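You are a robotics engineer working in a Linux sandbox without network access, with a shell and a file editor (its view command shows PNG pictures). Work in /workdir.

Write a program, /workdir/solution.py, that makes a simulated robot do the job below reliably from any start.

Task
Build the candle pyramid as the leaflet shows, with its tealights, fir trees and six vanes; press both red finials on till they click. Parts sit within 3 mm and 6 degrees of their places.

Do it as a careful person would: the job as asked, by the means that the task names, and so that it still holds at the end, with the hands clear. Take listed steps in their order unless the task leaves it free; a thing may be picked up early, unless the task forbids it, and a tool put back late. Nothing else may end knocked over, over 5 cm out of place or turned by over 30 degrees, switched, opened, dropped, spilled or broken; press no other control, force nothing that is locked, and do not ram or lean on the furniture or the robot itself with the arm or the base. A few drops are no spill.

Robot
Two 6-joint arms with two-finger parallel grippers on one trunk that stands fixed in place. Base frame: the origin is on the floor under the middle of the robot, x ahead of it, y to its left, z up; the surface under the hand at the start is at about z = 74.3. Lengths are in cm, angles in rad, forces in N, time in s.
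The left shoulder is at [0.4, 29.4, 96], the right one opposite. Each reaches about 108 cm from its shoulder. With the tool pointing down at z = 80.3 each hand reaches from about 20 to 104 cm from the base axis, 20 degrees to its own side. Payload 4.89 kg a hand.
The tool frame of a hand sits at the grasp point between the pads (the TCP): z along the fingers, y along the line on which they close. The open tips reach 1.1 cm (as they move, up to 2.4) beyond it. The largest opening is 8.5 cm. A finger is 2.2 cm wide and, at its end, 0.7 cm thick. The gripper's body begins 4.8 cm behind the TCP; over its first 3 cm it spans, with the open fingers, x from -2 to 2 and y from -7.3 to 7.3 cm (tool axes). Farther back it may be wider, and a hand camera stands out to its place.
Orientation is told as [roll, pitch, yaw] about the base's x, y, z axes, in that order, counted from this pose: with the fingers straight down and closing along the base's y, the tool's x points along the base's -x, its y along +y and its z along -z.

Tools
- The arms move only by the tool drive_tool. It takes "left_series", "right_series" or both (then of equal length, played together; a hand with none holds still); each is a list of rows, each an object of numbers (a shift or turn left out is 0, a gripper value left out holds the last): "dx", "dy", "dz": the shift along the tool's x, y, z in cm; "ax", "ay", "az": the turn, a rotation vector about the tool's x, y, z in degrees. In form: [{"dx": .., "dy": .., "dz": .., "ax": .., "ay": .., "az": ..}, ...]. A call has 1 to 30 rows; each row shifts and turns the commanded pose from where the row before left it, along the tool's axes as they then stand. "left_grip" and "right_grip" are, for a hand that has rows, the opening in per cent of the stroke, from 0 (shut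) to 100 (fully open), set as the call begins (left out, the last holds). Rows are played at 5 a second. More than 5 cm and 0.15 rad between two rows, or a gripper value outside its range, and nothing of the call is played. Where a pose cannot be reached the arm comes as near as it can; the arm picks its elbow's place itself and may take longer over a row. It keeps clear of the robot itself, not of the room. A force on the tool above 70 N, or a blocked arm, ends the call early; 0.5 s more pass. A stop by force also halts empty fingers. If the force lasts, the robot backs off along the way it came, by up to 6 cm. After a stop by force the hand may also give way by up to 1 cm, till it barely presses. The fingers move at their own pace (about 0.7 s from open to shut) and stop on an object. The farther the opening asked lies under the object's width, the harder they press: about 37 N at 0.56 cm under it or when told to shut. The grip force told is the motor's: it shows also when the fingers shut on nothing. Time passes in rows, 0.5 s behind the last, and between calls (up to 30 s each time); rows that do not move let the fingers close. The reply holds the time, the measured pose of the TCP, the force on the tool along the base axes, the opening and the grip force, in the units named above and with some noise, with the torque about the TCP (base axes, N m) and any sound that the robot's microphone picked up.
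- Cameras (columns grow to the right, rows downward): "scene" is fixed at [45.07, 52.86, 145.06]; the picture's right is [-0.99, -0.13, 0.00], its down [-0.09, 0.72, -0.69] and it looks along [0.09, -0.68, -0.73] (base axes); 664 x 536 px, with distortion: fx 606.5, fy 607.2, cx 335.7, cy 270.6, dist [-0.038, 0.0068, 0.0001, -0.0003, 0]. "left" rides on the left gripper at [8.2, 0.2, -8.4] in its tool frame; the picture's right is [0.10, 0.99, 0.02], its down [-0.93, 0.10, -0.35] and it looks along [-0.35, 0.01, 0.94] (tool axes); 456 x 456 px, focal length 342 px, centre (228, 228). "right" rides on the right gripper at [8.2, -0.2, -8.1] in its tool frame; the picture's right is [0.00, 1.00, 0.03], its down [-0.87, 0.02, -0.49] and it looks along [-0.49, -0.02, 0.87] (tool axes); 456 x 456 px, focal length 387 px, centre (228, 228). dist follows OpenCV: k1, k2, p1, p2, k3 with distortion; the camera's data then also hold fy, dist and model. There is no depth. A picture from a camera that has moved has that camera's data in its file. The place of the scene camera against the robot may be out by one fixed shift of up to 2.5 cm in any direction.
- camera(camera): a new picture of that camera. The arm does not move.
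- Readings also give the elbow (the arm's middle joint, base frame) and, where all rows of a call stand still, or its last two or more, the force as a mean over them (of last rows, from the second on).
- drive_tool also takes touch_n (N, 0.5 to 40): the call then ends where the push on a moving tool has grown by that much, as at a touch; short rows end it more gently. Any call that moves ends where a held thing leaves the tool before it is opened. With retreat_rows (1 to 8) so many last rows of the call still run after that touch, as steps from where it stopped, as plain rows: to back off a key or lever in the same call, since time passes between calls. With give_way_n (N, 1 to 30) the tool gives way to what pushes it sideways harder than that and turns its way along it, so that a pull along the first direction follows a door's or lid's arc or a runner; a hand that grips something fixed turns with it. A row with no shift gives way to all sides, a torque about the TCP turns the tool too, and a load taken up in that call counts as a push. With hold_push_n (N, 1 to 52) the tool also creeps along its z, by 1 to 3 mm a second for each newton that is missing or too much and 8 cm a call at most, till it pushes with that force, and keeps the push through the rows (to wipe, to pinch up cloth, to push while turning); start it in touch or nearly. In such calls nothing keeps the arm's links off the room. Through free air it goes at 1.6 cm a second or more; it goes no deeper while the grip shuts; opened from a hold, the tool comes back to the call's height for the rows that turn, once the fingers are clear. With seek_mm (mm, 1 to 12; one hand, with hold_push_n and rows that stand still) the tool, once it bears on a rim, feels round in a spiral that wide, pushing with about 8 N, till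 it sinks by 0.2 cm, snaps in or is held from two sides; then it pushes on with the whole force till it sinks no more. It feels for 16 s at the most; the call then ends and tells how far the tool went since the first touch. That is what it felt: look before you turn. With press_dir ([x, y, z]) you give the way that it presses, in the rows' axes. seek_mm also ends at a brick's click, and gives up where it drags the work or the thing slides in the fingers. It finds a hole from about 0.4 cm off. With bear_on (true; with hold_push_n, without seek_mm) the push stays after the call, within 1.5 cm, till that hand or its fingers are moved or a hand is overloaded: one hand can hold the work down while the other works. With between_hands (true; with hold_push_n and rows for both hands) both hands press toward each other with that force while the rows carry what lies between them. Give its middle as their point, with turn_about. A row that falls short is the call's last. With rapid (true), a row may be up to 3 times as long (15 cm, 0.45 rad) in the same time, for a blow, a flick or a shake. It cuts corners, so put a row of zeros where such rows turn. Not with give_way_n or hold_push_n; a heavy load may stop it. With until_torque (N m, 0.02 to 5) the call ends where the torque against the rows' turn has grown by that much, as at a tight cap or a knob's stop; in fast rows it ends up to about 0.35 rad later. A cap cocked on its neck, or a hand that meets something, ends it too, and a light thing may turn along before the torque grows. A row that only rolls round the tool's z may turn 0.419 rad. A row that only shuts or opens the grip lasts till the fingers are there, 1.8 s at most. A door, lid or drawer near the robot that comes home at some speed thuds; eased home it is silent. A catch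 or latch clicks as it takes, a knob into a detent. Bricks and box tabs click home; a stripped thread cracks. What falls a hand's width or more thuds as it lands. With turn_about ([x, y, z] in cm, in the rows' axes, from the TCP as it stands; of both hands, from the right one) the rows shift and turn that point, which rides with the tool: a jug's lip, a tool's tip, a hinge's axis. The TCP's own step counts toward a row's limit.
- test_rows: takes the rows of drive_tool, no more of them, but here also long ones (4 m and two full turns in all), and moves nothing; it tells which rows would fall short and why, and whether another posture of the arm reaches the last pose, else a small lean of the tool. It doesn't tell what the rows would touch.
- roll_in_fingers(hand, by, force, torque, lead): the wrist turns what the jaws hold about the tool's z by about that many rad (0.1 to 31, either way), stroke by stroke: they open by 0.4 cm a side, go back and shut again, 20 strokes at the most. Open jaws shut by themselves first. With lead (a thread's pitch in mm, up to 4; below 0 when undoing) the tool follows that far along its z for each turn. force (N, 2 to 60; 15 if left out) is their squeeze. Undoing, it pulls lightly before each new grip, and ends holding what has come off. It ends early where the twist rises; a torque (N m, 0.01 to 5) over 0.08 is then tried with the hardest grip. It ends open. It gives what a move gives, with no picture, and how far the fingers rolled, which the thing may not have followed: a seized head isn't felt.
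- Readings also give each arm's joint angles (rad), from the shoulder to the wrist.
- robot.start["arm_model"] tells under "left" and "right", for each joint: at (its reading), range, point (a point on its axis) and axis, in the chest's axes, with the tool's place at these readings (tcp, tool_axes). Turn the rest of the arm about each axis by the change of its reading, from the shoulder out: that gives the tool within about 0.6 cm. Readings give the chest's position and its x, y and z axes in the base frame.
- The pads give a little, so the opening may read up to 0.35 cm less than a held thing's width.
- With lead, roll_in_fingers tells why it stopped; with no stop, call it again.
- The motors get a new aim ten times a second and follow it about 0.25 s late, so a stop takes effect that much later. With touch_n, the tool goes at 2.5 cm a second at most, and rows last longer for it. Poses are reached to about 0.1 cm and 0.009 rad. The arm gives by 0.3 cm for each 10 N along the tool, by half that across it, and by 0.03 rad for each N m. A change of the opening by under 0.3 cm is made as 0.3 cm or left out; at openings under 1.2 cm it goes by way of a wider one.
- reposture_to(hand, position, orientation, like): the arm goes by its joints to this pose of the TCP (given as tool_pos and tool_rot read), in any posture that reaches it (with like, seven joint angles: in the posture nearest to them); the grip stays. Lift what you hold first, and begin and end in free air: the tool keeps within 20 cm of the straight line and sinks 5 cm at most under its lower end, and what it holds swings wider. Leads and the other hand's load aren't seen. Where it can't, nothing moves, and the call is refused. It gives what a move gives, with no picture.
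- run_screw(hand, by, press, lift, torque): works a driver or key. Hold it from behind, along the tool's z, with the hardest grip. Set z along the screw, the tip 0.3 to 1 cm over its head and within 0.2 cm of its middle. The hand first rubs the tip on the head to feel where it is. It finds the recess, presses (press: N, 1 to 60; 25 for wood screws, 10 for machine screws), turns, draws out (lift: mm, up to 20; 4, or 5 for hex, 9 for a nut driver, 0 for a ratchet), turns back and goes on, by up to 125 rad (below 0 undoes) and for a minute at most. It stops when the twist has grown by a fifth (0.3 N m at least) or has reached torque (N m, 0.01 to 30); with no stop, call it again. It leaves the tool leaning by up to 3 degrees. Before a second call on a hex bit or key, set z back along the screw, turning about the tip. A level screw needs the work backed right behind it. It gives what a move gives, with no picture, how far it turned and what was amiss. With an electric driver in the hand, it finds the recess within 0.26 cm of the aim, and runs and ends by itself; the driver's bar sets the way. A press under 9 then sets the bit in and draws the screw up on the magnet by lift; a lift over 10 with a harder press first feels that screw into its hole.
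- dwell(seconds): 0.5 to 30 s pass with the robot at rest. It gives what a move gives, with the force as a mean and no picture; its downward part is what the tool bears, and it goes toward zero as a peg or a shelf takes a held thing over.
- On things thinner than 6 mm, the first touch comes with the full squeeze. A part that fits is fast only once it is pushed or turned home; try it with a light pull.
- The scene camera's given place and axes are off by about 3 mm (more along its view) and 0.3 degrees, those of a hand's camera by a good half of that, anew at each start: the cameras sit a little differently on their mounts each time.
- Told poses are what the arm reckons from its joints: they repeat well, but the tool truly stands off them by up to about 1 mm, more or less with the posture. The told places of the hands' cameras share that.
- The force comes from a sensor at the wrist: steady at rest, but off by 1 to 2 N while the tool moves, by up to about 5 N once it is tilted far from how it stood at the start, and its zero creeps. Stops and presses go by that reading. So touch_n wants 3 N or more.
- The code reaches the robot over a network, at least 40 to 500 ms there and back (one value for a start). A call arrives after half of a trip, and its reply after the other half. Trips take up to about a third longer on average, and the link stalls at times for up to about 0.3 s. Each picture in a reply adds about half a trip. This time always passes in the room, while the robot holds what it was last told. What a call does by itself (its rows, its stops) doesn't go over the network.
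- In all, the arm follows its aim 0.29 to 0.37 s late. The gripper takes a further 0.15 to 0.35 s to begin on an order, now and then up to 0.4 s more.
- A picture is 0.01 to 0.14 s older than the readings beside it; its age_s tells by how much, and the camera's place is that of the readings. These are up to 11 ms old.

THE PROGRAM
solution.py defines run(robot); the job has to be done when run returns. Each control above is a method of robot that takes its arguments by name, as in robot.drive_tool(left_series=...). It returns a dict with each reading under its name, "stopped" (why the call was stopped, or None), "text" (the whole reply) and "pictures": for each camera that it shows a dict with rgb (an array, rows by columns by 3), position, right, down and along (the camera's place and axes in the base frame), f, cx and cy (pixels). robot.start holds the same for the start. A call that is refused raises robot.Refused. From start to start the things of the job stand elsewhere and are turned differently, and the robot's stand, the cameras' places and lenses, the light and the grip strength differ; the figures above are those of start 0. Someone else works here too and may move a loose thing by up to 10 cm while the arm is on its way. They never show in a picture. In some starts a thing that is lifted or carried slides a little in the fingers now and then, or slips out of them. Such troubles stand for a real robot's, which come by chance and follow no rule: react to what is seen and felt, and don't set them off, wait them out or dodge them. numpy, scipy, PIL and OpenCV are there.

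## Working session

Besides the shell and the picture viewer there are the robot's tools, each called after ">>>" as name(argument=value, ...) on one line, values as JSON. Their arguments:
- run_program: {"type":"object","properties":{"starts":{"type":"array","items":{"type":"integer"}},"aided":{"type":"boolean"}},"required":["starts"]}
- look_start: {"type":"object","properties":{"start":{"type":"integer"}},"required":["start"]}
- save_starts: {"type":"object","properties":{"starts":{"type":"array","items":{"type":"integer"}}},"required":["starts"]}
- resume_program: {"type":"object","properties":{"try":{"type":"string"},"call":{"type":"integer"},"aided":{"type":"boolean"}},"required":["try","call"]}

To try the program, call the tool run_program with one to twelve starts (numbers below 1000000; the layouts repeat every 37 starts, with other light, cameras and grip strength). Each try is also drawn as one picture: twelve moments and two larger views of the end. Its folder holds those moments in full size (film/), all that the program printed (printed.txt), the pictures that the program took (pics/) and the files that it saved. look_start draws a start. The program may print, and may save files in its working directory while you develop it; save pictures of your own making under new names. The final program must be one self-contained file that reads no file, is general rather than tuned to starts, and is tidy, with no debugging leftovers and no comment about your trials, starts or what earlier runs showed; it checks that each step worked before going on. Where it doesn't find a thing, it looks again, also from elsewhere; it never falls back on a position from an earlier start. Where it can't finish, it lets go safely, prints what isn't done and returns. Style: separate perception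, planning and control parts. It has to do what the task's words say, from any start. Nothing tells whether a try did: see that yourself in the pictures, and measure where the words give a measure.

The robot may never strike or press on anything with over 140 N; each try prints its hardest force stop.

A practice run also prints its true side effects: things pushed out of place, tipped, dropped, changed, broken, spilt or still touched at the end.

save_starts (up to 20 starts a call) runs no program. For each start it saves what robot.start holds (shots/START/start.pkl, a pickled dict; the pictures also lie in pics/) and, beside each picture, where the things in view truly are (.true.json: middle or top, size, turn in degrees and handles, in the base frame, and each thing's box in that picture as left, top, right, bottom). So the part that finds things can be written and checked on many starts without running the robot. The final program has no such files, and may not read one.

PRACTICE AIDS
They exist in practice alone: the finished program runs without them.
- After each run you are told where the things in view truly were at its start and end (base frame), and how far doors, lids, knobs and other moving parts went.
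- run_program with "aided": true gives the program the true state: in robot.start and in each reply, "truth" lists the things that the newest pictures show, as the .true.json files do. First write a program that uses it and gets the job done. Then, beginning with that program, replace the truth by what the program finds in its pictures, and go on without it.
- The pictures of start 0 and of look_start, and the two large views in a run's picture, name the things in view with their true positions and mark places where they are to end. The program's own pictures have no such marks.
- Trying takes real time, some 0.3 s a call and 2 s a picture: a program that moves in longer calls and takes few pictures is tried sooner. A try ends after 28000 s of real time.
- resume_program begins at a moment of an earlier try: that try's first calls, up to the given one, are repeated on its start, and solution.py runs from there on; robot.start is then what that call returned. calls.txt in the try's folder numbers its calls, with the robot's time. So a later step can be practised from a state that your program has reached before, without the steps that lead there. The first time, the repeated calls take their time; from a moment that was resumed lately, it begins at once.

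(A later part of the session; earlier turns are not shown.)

```bash
cd /workdir && cat src/30_fit.py src/35_calibrate.py
```

```text
# ============================================================================ perception

# Where the paints lie in (log red/green, log blue/green), counted from the board's blue.
# Each entry is an ellipse: centre, radii, weight. Glare turns red into a pale pink.
TINTS = {WOOD: [((0.3, -0.53), (0.25, 0.33), 1), ((0.35, -0.8), (0.25, 0.35), 1)],
         BROWN: [((0.6, -0.45), (0.28, 0.42), 1)],
         RED: [((1.5, -0.25), (0.75, 0.9), 1), ((0.7, -0.15), (0.36, 0.22), 0.5)],
         GREEN: [((-0.4, -0.55), (0.42, 0.45), 1)],
         FELT: [((0, 0), (0.11, 0.11), 1)]}


class View:
    """One picture with its camera's pose and the state of the hands when it was taken."""

    def __init__(self, picture, pose, camera, tools=None, fingers=()):
        self.rgb, self.pose, self.camera = picture["rgb"], pose, camera
        self.focal = np.array([picture["f"], picture.get("fy", picture["f"])], float)
        self.centre = np.array([picture["cx"], picture["cy"]], float) - 0.5
        self.distortion = np.array(picture.get("dist", np.zeros(5)), float)
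        self.tools, self.fingers, self.palette, self.paints = tools, fingers, None, {}
        self.size = np.array(self.rgb.shape[1::-1])

    @property
    def eye(self):
        return self.pose[:3, 3]

    def bulge(self, flat):
        r2 = np.minimum(dot(flat, flat), 1.5)[..., None]
        return 1 + r2 * (self.distortion[0] + r2 * self.distortion[1])

    def project(self, points, pose=None):
        p = local(self.pose if pose is None else pose, points)
        flat = p[..., :2] / np.maximum(p[..., 2:], 0.5)
        if self.distortion[0]:
            flat = flat * self.bulge(flat)
        return np.where(p[..., 2:] > 0.5, flat * self.focal + self.centre, -1e3)

    def shows(self, pixels, border=2):
        return ((pixels > border) & (pixels < self.size - 1 - border)).all(-1)

    def ray(self, pixels):
        seen = (np.asarray(pixels, float) - self.centre) / self.focal
        flat = seen / self.bulge(seen / self.bulge(seen))
        return unit(flat @ self.pose[:3, :2].T + self.pose[:3, 2])

    def at_height(self, pixels, z):
        ray = self.ray(pixels)
        return self.eye + ray * ((z - self.eye[2]) / np.minimum(ray[..., 2:], -1e-3))

    @cached_property
    def channels(self):
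        """Brightness and two colour differences, lightly smoothed."""
        mix = np.array([[0.33, 0.33, 0.33], [1.0, -1.0, 0.0], [0.45, 0.45, -0.9]], np.float32)
        return cv2.GaussianBlur(cv2.transform(self.rgb.astype(np.float32), mix), (0, 0), 0.6)

    @cached_property
    def chroma(self):
        logs = np.log(cv2.GaussianBlur(self.rgb.astype(np.float32), (0, 0), 0.6) + 12)
        return logs[..., ::2] - logs[..., 1:2]

    def paint(self, paint):
        """For each pixel, from 0 to 1, how well it matches a paint."""
        if paint not in self.paints:
            felt, table = self.palette
            tint = self.chroma - felt
            match = 0
            for centre, radii, height in {**TINTS, TABLE: [(table - felt, (0.11, 0.14), 1)]}[paint]:
                away = (tint - np.float32(centre)) / np.float32(radii)
                match = np.maximum(match, height / (1 + dot(away, away) ** 3))
            self.paints[paint] = match
        return self.paints[paint]


def told_pose(picture):
    pose = shift(picture["position"])
    axes = np.array([picture["right"], picture["down"], picture["along"]], float).T
    pose[:3, :3] = Rotation.from_matrix(axes).as_matrix()
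    return pose


def sample(image, pixels):
    flat = np.asarray(pixels, np.float32).reshape(-1, 2)
    padded = np.zeros((len(flat) // 256 + 1, 256, 2), np.float32)
    padded.reshape(-1, 2)[:len(flat)] = flat
    values = cv2.remap(image, padded, None, cv2.INTER_LINEAR, borderMode=cv2.BORDER_REPLICATE)
    return values.reshape(-1, *image.shape[2:])[:len(flat)].reshape(pixels.shape[:-1] + image.shape[2:])


@dataclass(eq=False)
class Body:
    """A shape at a pose. While a hand holds it, the pose is given in that hand's tool frame."""
    shape: Shape
    pose: np.ndarray
    scale: float = 1.0
    holder: str = None

    @property
    def kind(self):
        return KINDS.get(self.shape, "base")

    def parent(self, view):
        return view.tools[self.holder] if self.holder else np.eye(4)

    def point(self, *xyz):
        return apply(self.pose, self.scale * np.array(xyz if len(xyz) == 3 else xyz[0], float))

    @property
    def middle(self):
        return self.point(self.shape.middle)

    def at(self, pose):
        return Body(self.shape, pose, self.scale, self.holder)

    def near_line(self, body, view):
        """Whether it may stand between the eye and some of the other body."""
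        here, there = (apply(each.parent(view), each.middle) - view.eye for each in (self, body))
        return norm(cross(unit(there), here)) < self.shape.radius + body.shape.radius + 1

    def hides(self, points, view, grow=0.08):
        pose = self.parent(view) @ self.pose
        points, eye = local(pose, points) / self.scale, local(pose, view.eye) / self.scale
        near = norm(cross(unit(points - eye), self.shape.middle - eye)) < self.shape.radius + grow
        if near.any():
            near[near] = self.shape.blocks(points[near], eye, grow)
        return near

    def headroom(self, points):
        """For the base plate: how far points are above the ground."""
        x, y, z = np.moveaxis(local(self.pose, points) / self.scale, -1, 0)
        return self.scale * (z - ground_height(x, y, 0.3))

    def distance(self, points):
        return self.scale * self.shape.distance(local(self.pose, points) / self.scale)


def visible_outline(body, view, others):
    pose = body.parent(view) @ body.pose
    outline = body.shape.outline(local(pose, view.eye) / body.scale)
    points = apply(pose, body.scale * outline.points)
    keep = view.shows(view.project(points), 4)
    for other in others:
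        if other is not body and keep.any():
            keep[keep] = ~other.hides(points[keep], view)
    for finger in view.fingers:
        if keep.any():
            keep[keep] = ~finger.hides(points[keep], view, 0.12)
    return outline[keep]


class EdgeMatch:
    """For each sample of an outline, the likeliest picture edge across it within reach."""

    def __init__(self, body, outline, view, camera, reach):
        pose = body.parent(view) @ body.pose
        self.outline = outline
        self.points = apply(pose, body.scale * outline.points)
        self.pixels = view.project(self.points, camera)
        steps, outward = (v @ pose[:3, :3].T for v in (outline.steps, outline.outward))
        run = 10 * (view.project(self.points + 0.1 * steps, camera) - self.pixels)
        tangent = unit(run)
        normal = tangent[:, ::-1] * [1, -1]
        away = view.project(self.points + 0.05 * outward, camera) - self.pixels
        self.normal = normal * np.where(dot(normal, away) < 0, -1, 1)[:, None]
        self.share = np.minimum(norm(run) / 4, 1)
        seen = local(camera, self.points)
        slant = -dot(self.normal, seen[:, :2] / seen[:, 2:])
        self.gradient = np.c_[self.normal, slant] @ camera[:3, :3].T * view.focal[0] / seen[:, 2:]
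        self.offset, self.strength = self.search(view, tangent, reach)

    def search(self, view, tangent, reach):
        step = 0.5 if reach < 3 else 1.0
        offsets = np.arange(-np.ceil(2 * reach) - 2, np.ceil(2 * reach) + 2.1, step)
        line = self.pixels[:, None] + offsets[:, None] * self.normal[:, None]
        profile = sum(sample(view.channels, line + k * tangent[:, None]) for k in (-1.3, 0, 1.3)) / 3
        strength = norm(profile[:, 2:] - profile[:, :-2]) / (2 * step)
        strength /= 0.03 * (profile[..., 0].mean(1, keepdims=True) + 50)
        before, peak, after = strength[:, :-2], strength[:, 1:-1], strength[:, 2:]
        merit = np.where((peak >= before) & (peak > after), peak ** 2 / (peak ** 2 + peak + 1), 0)
        merit *= self.paint_factor(view, line[:, 2:-2])
        rows = np.arange(len(line))
        best = (merit * np.exp(-0.5 * (offsets[2:-2] / reach) ** 2)).argmax(1)
        a, b, c = before[rows, best], peak[rows, best], after[rows, best]
        fraction = np.clip(0.5 * (a - c) / np.minimum(a - 2 * b + c, -1e-6), -0.5, 0.5)
        return offsets[2:-2][best] + step * fraction, merit[rows, best]

    def paint_factor(self, view, line):
        """Favours edges that have the body's paint on their inner side only."""
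        factor = np.ones(line.shape[:2])
        for paint in TINTS:
            rows = (self.outline.paint == paint) & (self.outline.rank > 0)
            if rows.any():
                inner, outer = (sample(view.paint(paint), line[rows] + k * self.normal[rows, None]) for k in (-2, 2))
                factor[rows] = (0.3 + 0.7 * np.sqrt(inner)) * (1 - 0.3 * outer * (self.outline.rank[rows, None] - 1))
        return factor

    def weights(self, reach):
        return self.share * self.strength / (1 + (self.offset / (0.6 * reach)) ** 2)

    def jacobian(self, pivot, axes):
        """How the samples move across their edges with a shift and a turn about the pivot."""
        return np.c_[self.gradient @ axes, cross(self.points - pivot, self.gradient) @ axes]



def spread(shifts, degrees, scale=1e-6):
    """How far a pose is likely to be out: along three axes, about them, and in scale."""
    return np.r_[np.broadcast_to(shifts, 3), np.broadcast_to(degrees, 3) * DEG, scale]


FIXED = spread(1e-4, 1e-3)


class Fit:
    """Moves bodies, and the cameras within their play, until outlines and picture edges agree.

    unknown pairs each body with its spread. A camera's play has a part that all of its views
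    share (mounts) and a part of each view's own (jitter). With ground (the base plate), the
    first body is kept from sinking into what it lies on.
    """

    def __init__(self, unknown, views, others=(), mounts=None, jitter=FIXED, ground=None):
        self.starts, self.views, self.others = [body for body, _ in unknown], views, list(others)
        self.names, self.ground = sorted({view.camera for view in views}), ground
        self.spreads = np.array([s for _, s in unknown] + [(mounts or {}).get(n, FIXED) for n in self.names]
                                + [jitter] * len(views))
        self.values = np.zeros_like(self.spreads)
        self.covariance = np.diag(self.spreads.ravel() ** 2)

    @property
    def bodies(self):
        return [Body(b.shape, shift(v[:3]) @ about(b.middle, turn(v[3:6])) @ b.pose, b.scale * (1 + v[6]), b.holder)
                for b, v in zip(self.starts, self.values)]

    def rows_of(self, k):
        return [len(self.starts) + self.names.index(self.views[k].camera), len(self.starts) + len(self.names) + k]

    def camera(self, k):
        value = self.values[self.rows_of(k)].sum(0)
        return self.views[k].pose @ shift(value[:3]) @ turn(value[3:6])

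    def mount(self, name):
        value = self.values[len(self.starts) + self.names.index(name)]
        return shift(value[:3]) @ turn(value[3:6])

    def outlines(self):
        bodies = self.bodies
        pairs = itertools.product(enumerate(bodies), enumerate(self.views))
        seen = {(i, k): visible_outline(body, view, self.others + bodies) for (i, body), (k, view) in pairs}
        return {key: outline for key, outline in seen.items() if len(outline.points) > 3}

    def run(self, *stages):
        """Each stage lists the reaches, in pixels, of steps that share one set of outlines."""
        for reaches in stages:
            outlines = self.outlines()
            for reach in reaches:
                self.step(outlines, reach)
        return self

    def step(self, outlines, reach):
        information = np.diag(self.spreads.ravel() ** -2)
        pull = -information @ self.values.ravel()
        bodies = self.bodies
        self.seen, self.matched = np.zeros((2, len(bodies), len(self.views)))
        for (i, k), outline in outlines.items():
            body, view, camera = bodies[i], self.views[k], self.camera(k)
            match, parent = EdgeMatch(body, outline, view, camera, reach), body.parent(view)
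            growth = dot(match.points - apply(parent, body.pose[:3, 3]), match.gradient)
            sway = np.c_[-match.jacobian(camera[:3, 3], camera[:3, :3]), 0 * growth]
            jacobian = np.c_[match.jacobian(apply(parent, body.middle), parent[:3, :3]), growth, sway, sway]
            columns = (7 * np.array([i, *self.rows_of(k)])[:, None] + np.arange(7)).ravel()
            weights = match.weights(reach) * np.where((reach > 2.6) & (outline.rank < 2), 0.2, 1)
            weighted = jacobian.T * weights / (0.25 + 0.25 * reach) ** 2
            information[np.ix_(columns, columns)] += weighted @ jacobian
            pull[columns] += weighted @ match.offset
            self.seen[i, k], self.matched[i, k] = match.share.sum(), weights.sum()
        if self.ground:
            points = bodies[0].point(bodies[0].shape.edges[:, :3])
            depth = -self.ground.headroom(points)
            points, depth = points[depth > 0.03], depth[depth > 0.03] - 0.03
            jacobian = np.c_[0 * points + EZ, cross(points - bodies[0].middle, EZ)]
            weighted = jacobian.T / (0.02 * reach) ** 2 / (len(depth) + 3)
            information[:6, :6] += weighted @ jacobian
            pull[:6] += weighted @ depth
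        self.covariance = np.linalg.inv(information)
        self.values += (self.covariance @ pull).reshape(-1, 7)

    def support(self, i=0):
        """The share of a body's visible outline that lies on picture edges."""
        return self.matched[i].sum() / (self.seen[i].sum() + 3)


def rough_base(views, heights=(76.6,)):
    """The pose of the base plate within about a centimetre: a brown octagon on the blue board."""
    best, offsets = (-np.inf,), np.stack(np.mgrid[-32:33, -32:33], -1) * 0.5
    for height in heights:
        grid = np.stack(np.meshgrid(np.arange(20, 115, 0.5), np.arange(-60, 60, 0.5), height, indexing="ij"), -1)
        total, count = 0, 0
        for view in views:
            red, blue = np.moveaxis(view.rgb[..., ::2].astype(np.float32) + 30, -1, 0)
            pixels = view.project(grid[:, :, 0])
            count = count + view.shows(pixels)
            total = total + view.shows(pixels) * sample(np.tanh(6 * np.log(red / blue)), pixels)
        warmth = (total / (count + 0.2)).astype(np.float32)
        for yaw in np.arange(-130, -49, 2) * DEG:
            x, y = abs(offsets @ heading(yaw)[:2]), offsets @ heading(yaw + np.pi / 2)[:2]
            inside = (x < 11.8) & (abs(y) < 7.9) & (x + abs(y) < 17.8)
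            around = (x < 14.5) & (y < 8.5) & (y > -11) & ~inside
            match = cv2.filter2D(warmth, -1, (inside / inside.sum() - around / around.sum()).astype(np.float32))
            if match.max() > best[0]:
                best = match.max(), grid.reshape(-1, 3)[match.argmax()], yaw
    return upright(*best[1:])


def palettes(views, base):
    """For each camera, the chroma of the board and of the table."""
    run = np.linspace(-1, 1, 60)[:, None] * EX
    patches = (np.vstack([34 * run + [0, y, MAT_Z] for y in (7, -10, -15)]), 28 * run + [0, 14, TABLE_Z])

    def median(camera, patch):
        seen = [(view, view.project(apply(base, patch))) for view in views if view.camera == camera]
        return np.median(np.vstack([sample(view.chroma, pixels[view.shows(pixels)]) for view, pixels in seen]), 0)

    return {camera: [median(camera, patch) for patch in patches] for camera in {view.camera for view in views}}


def calibrate(views):
    """Fits the base plate's pose and scale together with the errors of the cameras' mounts."""
    mounts = {side: spread(0.2, 0.25) for side in SIDES}
    rough = rough_base(views, np.arange(73.5, 79, 1.0))
    palette = palettes(views, rough)
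    for view in views:
        view.palette = palette[view.camera]
    fits = [Fit([(Body(BASE, shift(0, 0, lift) @ rough, scale), spread(1.5, (0.05, 0.05, 4), 0.05))],
                views, (), mounts, spread(0.03, 0.04)).run((7, 5, 4), (3, 2, 1.5))
            for lift, scale in ((0, 0.97), (0, 1.03), (0.8, 1.0))]
    return max(fits, key=Fit.support).run((1.5, 1, 1), (0.8, 0.8))
```

```bash
cd /workdir && cat src/40_find.py src/45_scene.py
```

```text
def covered(view, bodies):
    """The pixels that the bodies take up."""
    mask = np.zeros(view.rgb.shape[:2], np.uint8)
    for body in bodies:
        for hull in body.shape.hulls:
            points = local(view.pose, apply(body.parent(view), body.point(hull)))
            if points[:, 2].max() > 2.5:
                pixels = points[:, :2] / np.maximum(points[:, 2:], 0.5) * view.focal + view.centre
                cv2.fillConvexPoly(mask, cv2.convexHull(np.round(8 * pixels).astype(np.int32)), 1, shift=3)
    return mask


def peaks(score, count):
    """The flat indices of the highest local maxima."""
    found = np.flatnonzero((score == ndimage.maximum_filter(score, 7)) & (score > 0.08))
    return found[np.argsort(-score.flat[found])[:count]]


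class Evidence:
    """Paint that no known thing explains: per view, and averaged on level grids over the board."""

    STEP = 0.4

    def __init__(self, views, base, known, area):
        self.views, self.base, self.cache = views, base, {}
        self.corner = np.array([area[0], area[2], 0.0])
        self.cells = int((area[1] - area[0]) / self.STEP), int((area[3] - area[2]) / self.STEP)
        x, y = np.meshgrid(*((self.corner[k] + self.STEP * np.arange(self.cells[k])) / base.scale for k in (0, 1)))
        self.ground = np.dstack([x, y, ground_height(x, y)])
        holders = [Body(shape, base.pose, base.scale) for shape in BOARD[1:]]
        grown = lambda view, bodies: cv2.dilate(covered(view, bodies), np.ones((3, 3))).astype(np.float32)
        self.open = [1 - grown(view, [*known, *view.fingers]) for view in views]
        self.alike = [{WOOD: grown(view, holders), BROWN: grown(view, [base])} for view in views]
        self.off_board = [1 - covered(view, [Body(BOARD[0], base.pose, base.scale)]) for view in views]

    def gain(self, k, paint):
        """How much each pixel of a view speaks for the paint, and how much it counts."""
        if (k, paint) not in self.cache:
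            view = self.views[k]
            alike = np.maximum(self.alike[k].get(paint, 0), self.off_board[k] * view.paint(TABLE))
            weight = self.open[k] * (1 - 0.8 * alike * view.paint(paint))
            self.cache[k, paint] = np.dstack([view.paint(paint) * (1 - alike) * weight, weight]).astype(np.float32)
        return self.cache[k, paint]

    def level(self, paint, layer):
        if ("level", paint, layer) not in self.cache:
            total = 0
            for k, view in enumerate(self.views):
                plane = inverse(view.pose) @ self.base.pose @ shift(self.corner + layer * self.STEP * EZ)
                lens = np.array([[view.focal[0], 0, view.centre[0]], [0, view.focal[1], view.centre[1]], EZ])
                warp = lens @ (plane[:3, [0, 1, 3]] * [self.STEP, self.STEP, 1])
                total = total + cv2.warpPerspective(self.gain(k, paint), warp, self.cells,
                                                    flags=cv2.INTER_LINEAR | cv2.WARP_INVERSE_MAP)
            self.cache["level", paint, layer] = np.pad(total[..., 0] / (total[..., 1] + 0.4), 40)
        return self.cache["level", paint, layer]

    def sweep(self, probes, rotations, count):
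        """The best places for a set of probes (x, y, z, paint, weight) in any of the rotations."""
        width, height = self.cells
        best, choice, poses = np.zeros((height, width), np.float32), np.zeros((height, width), int), []
        for rotation, floor in itertools.product(rotations, (TABLE_Z, -2.35, MAT_Z, -1.2, -0.55, 0.1)):
            points, paints, weights, lowest = probes(rotation)
            poses.append(shift(0, 0, self.base.scale * (floor - lowest)) @ rotation)
            cells = np.round(self.base.scale * (points + (floor - lowest) * EZ) / self.STEP).astype(int)
            score = np.float32(-0.06 * abs(self.ground[..., 2] - floor))
            for (x, y, layer), paint, weight in zip(cells + [40, 40, 0], paints, weights):
                cv2.scaleAdd(self.level(paint, layer)[y:y + height, x:x + width], weight, score, score)
            choice[score > best] = len(poses) - 1
            best = np.maximum(best, score)
        places = self.base.scale * self.ground.reshape(-1, 3) * [1, 1, 0]
        return [self.base.pose @ shift(places[k]) @ poses[choice.flat[k]] for k in peaks(best, count)]

    def rims(self, anchors, rims):
        """For each guess, how clearly wood ends between the inner and the outer points of its rim.

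        rims(eye, rows) gives those points (2 x guesses x points x 3) for the guesses in view.
        """
        total, count = np.zeros((2, len(anchors)))
        for k, view in enumerate(self.views):
            rows = view.shows(view.project(anchors))
            if rows.any():
                pixels = view.project(rims(view.eye, rows))
                colour, gain = sample(view.channels, pixels), sample(self.gain(k, WOOD), pixels)[..., 0]
                contrast, weight = norm(colour[0] - colour[1]), view.shows(pixels[0]) * sample(self.open[k], pixels[0])
                edge = sample(view.paint(WOOD), pixels[0]) * contrast / (contrast + 15)
                total[rows] += (weight * (edge + 0.3 * (gain[0] - gain[1]))).mean(1)
                count[rows] += weight.mean(1)
        return total / (count + 0.5)


def probes_of(shape):
    """Probes about a shape's middle: inside it they look for its paint, beside it for none."""
    skin = shape.skin[shape.skin[:, 6] < FELT]

    def probes(rotation):
        points, normals = apply(rotation, skin[:, :3] - shape.middle), apply(rotation, skin[:, 3:6])
        core = np.flatnonzero(normals[:, 2] > -0.3)
        beside = points + 0.8 * unit((normals + 0.05 * points) * [1, 1, 0])
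        halo = np.flatnonzero(shape.distance(local(rotation, beside) + shape.middle) > 0.5)
        core, halo = (rows[np.unique((np.arange(n) * 0.618 % 1 * len(rows)).astype(int))]
                      for rows, n in ((core, 40), (halo, 30)))
        return (np.vstack([points[core] - 0.25 * normals[core], beside[halo]]),
                skin[np.r_[core, halo], 6].astype(int),
                np.r_[np.full(len(core), 1 / len(core)), np.full(len(halo), -0.8 / len(halo))],
                apply(rotation, shape.skin[:, :3] - shape.middle)[:, 2].min())

    return probes


def tipped(degrees, step):
    return [turn(EZ * yaw * DEG) @ turn(EY * degrees * DEG) for yaw in range(0, 360, step)]


# The ways in which each kind of part can rest, the usual ones first.
RESTS = {"crossbar": [tipped(0, 4)[:45]], "hub": [[np.eye(4)], tipped(140, 30)],
         "turntable": [[np.eye(4)], tipped(21, 30) + tipped(102, 12)], "post": [[np.eye(4)], tipped(90, 6)[:30]],
         "tealight": [[np.eye(4)]], "tree": [[np.eye(4)] + tipped(95, 20)],
         "finial": [[np.eye(4)] + tipped(90, 20)], "vane": [[np.eye(4)]]}
RED_LUMP = Shape([Lathe([(0, 0), (0.7, 0), (0.7, 1.2), (0, 1.2)], RED)])
HOLES = {"turntable": (TREE_HOLES, 120), "hub": ([apply(pose, x * EX) for pose in SLOTS for x in (-0.25, 0.25)], 60)}
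WHOLE_TABLE = (-56, 56, -31, 21)
VANE_FLIP = about(BLADE[:3, 3], turn(EX * np.pi))


def blade_guesses(evidence, block, count=4):
    """Likely poses of a vane whose red block is at the given place, from the blade's outline."""
    x, side = np.tile(np.linspace(1.5, 6, 7), 2), np.repeat([1, -1], 7)
    rim = np.vstack([np.c_[x, side * (0.58 + 0.242 * x), 0 * x], [(6.85, 1.3, 0), (7.3, 0, 0), (6.85, -1.3, 0)]])
    out = unit(np.vstack([np.c_[0 * x - 0.24, side, 0 * x], [(1, 0.6, 0), EX, (1, -0.6, 0)]]))
    angles = np.array(list(itertools.product(range(0, 360, 4), range(-30, 25, 6), range(-90, 90, 15))))
    axes = evidence.base.pose[:3, :3] @ Rotation.from_euler("ZYX", angles, degrees=True).as_matrix()
    points = block + evidence.base.scale * np.array([[rim - 0.4 * out], [rim + 0.4 * out]]) @ axes.transpose(0, 2, 1)
    above = evidence.base.headroom(points[0]).min(1) > -0.4
    axes, points = axes[above], points[:, above]
    score = evidence.rims(np.tile(block, (len(axes), 1)), lambda eye, rows: points)
    guesses = []
    for _ in range(count):
        best = axes[score.argmax()]
        guesses.append(frame(block, best[:, 1], best[:, 2]) @ inverse(BLADE))
        score[(axes[:, :, 0] @ best[:, 0] > 0.975) & (abs(axes[:, :, 2] @ best[:, 2]) > 0.9)] = -np.inf
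    return guesses


def standing_posts(evidence, count):
    """Likely poses of upright posts, from their two flanks."""
    feet = evidence.base.point(evidence.ground.reshape(-1, 3))
    heights = np.linspace(2, 13, 7)[:, None] * EZ

    def flank(radii):
        return evidence.rims(feet, lambda eye, rows: np.array(
            [(feet[rows] + r * unit(cross(eye - feet[rows], EZ)))[:, None] + heights for r in radii]))

    score = np.minimum(flank((0.5, 1.25)), flank((-0.5, -1.25)))
    return [upright(feet[k]) for k in peaks(score.reshape(evidence.ground.shape[:2]), count)]


def spun_onto_holes(body, views, others):
    """The body turned about its axis, as little as need be, so that its holes lie on dark spots."""
    holes, period = HOLES[body.kind]
    angles = np.linspace(-0.5, 0.5, 61) * period * DEG
    poses = np.array([body.pose @ turn(EZ * angle) for angle in angles])
    darkness = -0.01 * abs(angles)
    for view in views:
        points = apply(body.parent(view), carried(poses, body.scale * np.array(holes))).reshape(-1, 3)
        pixels = view.project(points)
        seen = view.shows(pixels)
        for other in [body, *others, *view.fingers]:
            seen[seen] = ~other.hides(points[seen], view, -0.02 if other is body else 0.3)
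        if seen.any():
            light = sample(cv2.GaussianBlur(view.channels[..., 0], (0, 0), 1), pixels)
            darkness += (seen * np.maximum(0.85 - light / np.median(light[seen]), 0)).reshape(len(poses), -1).sum(1)
    return body.at(poses[darkness.argmax()])


def variants(body):
    """The poses that look much like this one."""
    kind = body.kind
    if kind == "vane":
        return [body, body.at(body.pose @ VANE_FLIP)]
    if kind == "tealight":
        leans = [turn(0.25 * heading(k * np.pi / 2)) for k in range(4)]
        return [body] + [body.at(about(body.point(0, 0, 1.5), lean) @ body.pose) for lean in leans]
    if kind in ("finial", "tree", "post") and tilt_of(body.pose) > 1:
        return [body, body.at(about(body.middle, turn(EZ * np.pi)) @ body.pose)]
    return [body]


def paint_share(body, views, others):
    """How much of the body's visible surface shows its paint, and how much of it is visible."""
    skin = body.shape.skin[body.shape.skin[:, 6] < FELT]
    skin = skin[::len(skin) // 250 + 1]
    total, weight = 0, 0.5
    for view in views:
        pose = body.parent(view) @ body.pose
        points = apply(pose, body.scale * skin[:, :3])
        facing, pixels = dot(unit(view.eye - points), skin[:, 3:6] @ pose[:3, :3].T), view.project(points)
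        seen = (facing > 0.3) & view.shows(pixels)
        seen[seen] = ~body.hides(points[seen], view, -0.02)
        for other in [*others, *view.fingers]:
            seen[seen] = ~other.hides(points[seen], view)
        for paint in np.unique(skin[seen, 6]).astype(int):
            rows = seen & (skin[:, 6] == paint)
            total += facing[rows] @ np.minimum(1.6 * sample(view.paint(paint), pixels[rows]), 1)
            weight += facing[rows].sum()
    return total / weight, 4 * weight / len(skin)


def resting_play(body):
    """How far a rough guess of a resting part may be out. What stands upright stands plumb."""
    if body.kind != "vane" and tilt_of(body.pose) < 0.06:
        return spread((0.6, 0.6, 0.3), (0.7, 0.7, 10))
    return spread(0.6, 15)


def best_fit(guesses, views, others, play=resting_play, ground=None):
    """The guess that fits the views best, and how well it does, from 0 to about 0.7."""
    first = guesses[0]
    middle = lambda view: apply(first.parent(view), first.middle)
    views = sorted((view for view in views if view.shows(view.project(middle(view)), -40)),
                   key=lambda view: norm(view.eye - middle(view)))[:5]
    if not views:
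        return first, 0.0
    others = [other for other in others if any(other.near_line(first, view) for view in views)]

    def fitted(guess, *stages):
        fit = Fit([(guess, play(guess))], views, others, ground=ground).run(*stages)
        return fit, fit.support() * paint_share(fit.bodies[0], views, others)[0]

    trials = [fitted(guess, (4, 3), (2, 1.5, 1.2)) for guess in guesses]
    fit = trials[np.argmax([rating * (1 if k else 1.1) for k, (_, rating) in enumerate(trials)])][0]
    if first.kind in HOLES:
        fit = fitted(spun_onto_holes(fit.bodies[0], views, others), (2, 1.5))[0]
    body = fit.run((1.5, 1), (1, 1)).bodies[0]
    return body, fit.support() * paint_share(body, views, others)[0]


def seeds(kind, evidence, rotations, count):
    """For each likely place of a part, the poses that it may have there."""
    shape = SHAPES[kind]
    if kind == "vane":
        return [blade_guesses(evidence, pose[:3, 3]) for pose in evidence.sweep(probes_of(RED_LUMP), rotations, count)]
    if kind == "post" and len(rotations) == 1:
        return [[pose] for pose in standing_posts(evidence, count)]
    return [[pose @ shift(-evidence.base.scale * shape.middle)]
            for pose in evidence.sweep(probes_of(shape), rotations, count)]


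def find_parts(kind, count, views, base, known, area=WHOLE_TABLE):
    """Up to count parts of one kind, apart from the known things."""
    shape, found = SHAPES[kind], []
    evidence = Evidence(views, base, known, area)
    fixed = [base] + [Body(each, base.pose, base.scale) for each in BOARD[1:]]
    for rotations in RESTS[kind]:
        rated = [best_fit([each for pose in poses for each in variants(Body(shape, pose, base.scale))],
                          views, known + fixed, ground=base) for poses in seeds(kind, evidence, rotations, count + 3)]
        NOTE(kind, np.sort([r for _, r in rated])[::-1].round(2))
        for body, rating in sorted(rated, key=lambda pair: -pair[1]):
            points = body.point(shape.skin[:, :3])
            if (rating > 0.2 and len(found) < count
                    and all((other.distance(points) < 0.1).mean() < 0.15 for other in known + found)):
                found.append(body)
        if len(found) == count:
            break
    return found


@dataclass(eq=False)
class Seat:
    """The place of one part on the body that carries it."""
    kind: str
    carrier: Body
    offset: np.ndarray
    part: Body = None

    @property
    def pose(self):
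        pose = self.carrier.pose @ self.offset
        pose[:3, 3] = self.carrier.point(self.offset[:3, 3])
        return pose

    @property
    def depth(self):
        return JOINTS[self.kind][2] * self.carrier.scale

    def turned(self, angle):
        """Where the seat would be with its carrier turned."""
        return Seat(self.kind, self.carrier, turn(EZ * angle) @ self.offset)


class Scene:
    """Where everything is believed to be."""

    def __init__(self, base):
        self.base, self.loose, self.seats, self.unseen = base, [], [], []
        self.add_seats(base)

    def add_seats(self, carrier):
        self.seats += [Seat(kind, carrier, offset) for kind, (on, offsets, _) in JOINTS.items()
                       if on == carrier.kind for offset in offsets]

    def fill(self, seat, part):
        seat.part = part
        self.add_seats(part)

    def empty(self, seat):
        for above in [each for each in self.seats if each.carrier is seat.part]:
            self.empty(above)
            self.seats.remove(above)
        seat.part = None

    def free_seats(self, kind):
        return [seat for seat in self.seats if seat.kind == kind and not seat.part]

    def built(self, kind=None):
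        return [seat.part for seat in self.seats if seat.part and kind in (None, seat.kind)]

    def riders(self, carrier):
        """The body and all that is built on it."""
        above = [seat.part for seat in self.seats if seat.carrier is carrier and seat.part]
        return [carrier] + [rider for part in above for rider in self.riders(part)]

    def move(self, body, pose):
        change = pose @ inverse(body.pose)
        for rider in self.riders(body):
            rider.pose = change @ rider.pose

    def on_board(self, shapes):
        return [Body(shape, self.base.pose, self.base.scale) for shape in shapes]

    def things(self, *without):
        """All that can hide something."""
        return [body for body in [self.base, *self.on_board(BOARD[1:]), *self.loose, *self.built()]
                if body not in without]

    def furniture(self):
        return self.on_board([BOARD[0], *KEEP_OUT]) + [Body(TRUNK, np.eye(4))]

    def obstacles(self, *without):
        return self.things(*without) + self.furniture() + self.on_board(self.unseen)

    def area_round(self, point, reach):
        x, y, _ = local(self.base.pose, point)
        return x - reach, x + reach, max(y - reach, WHOLE_TABLE[2]), min(y + reach, WHOLE_TABLE[3])
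```

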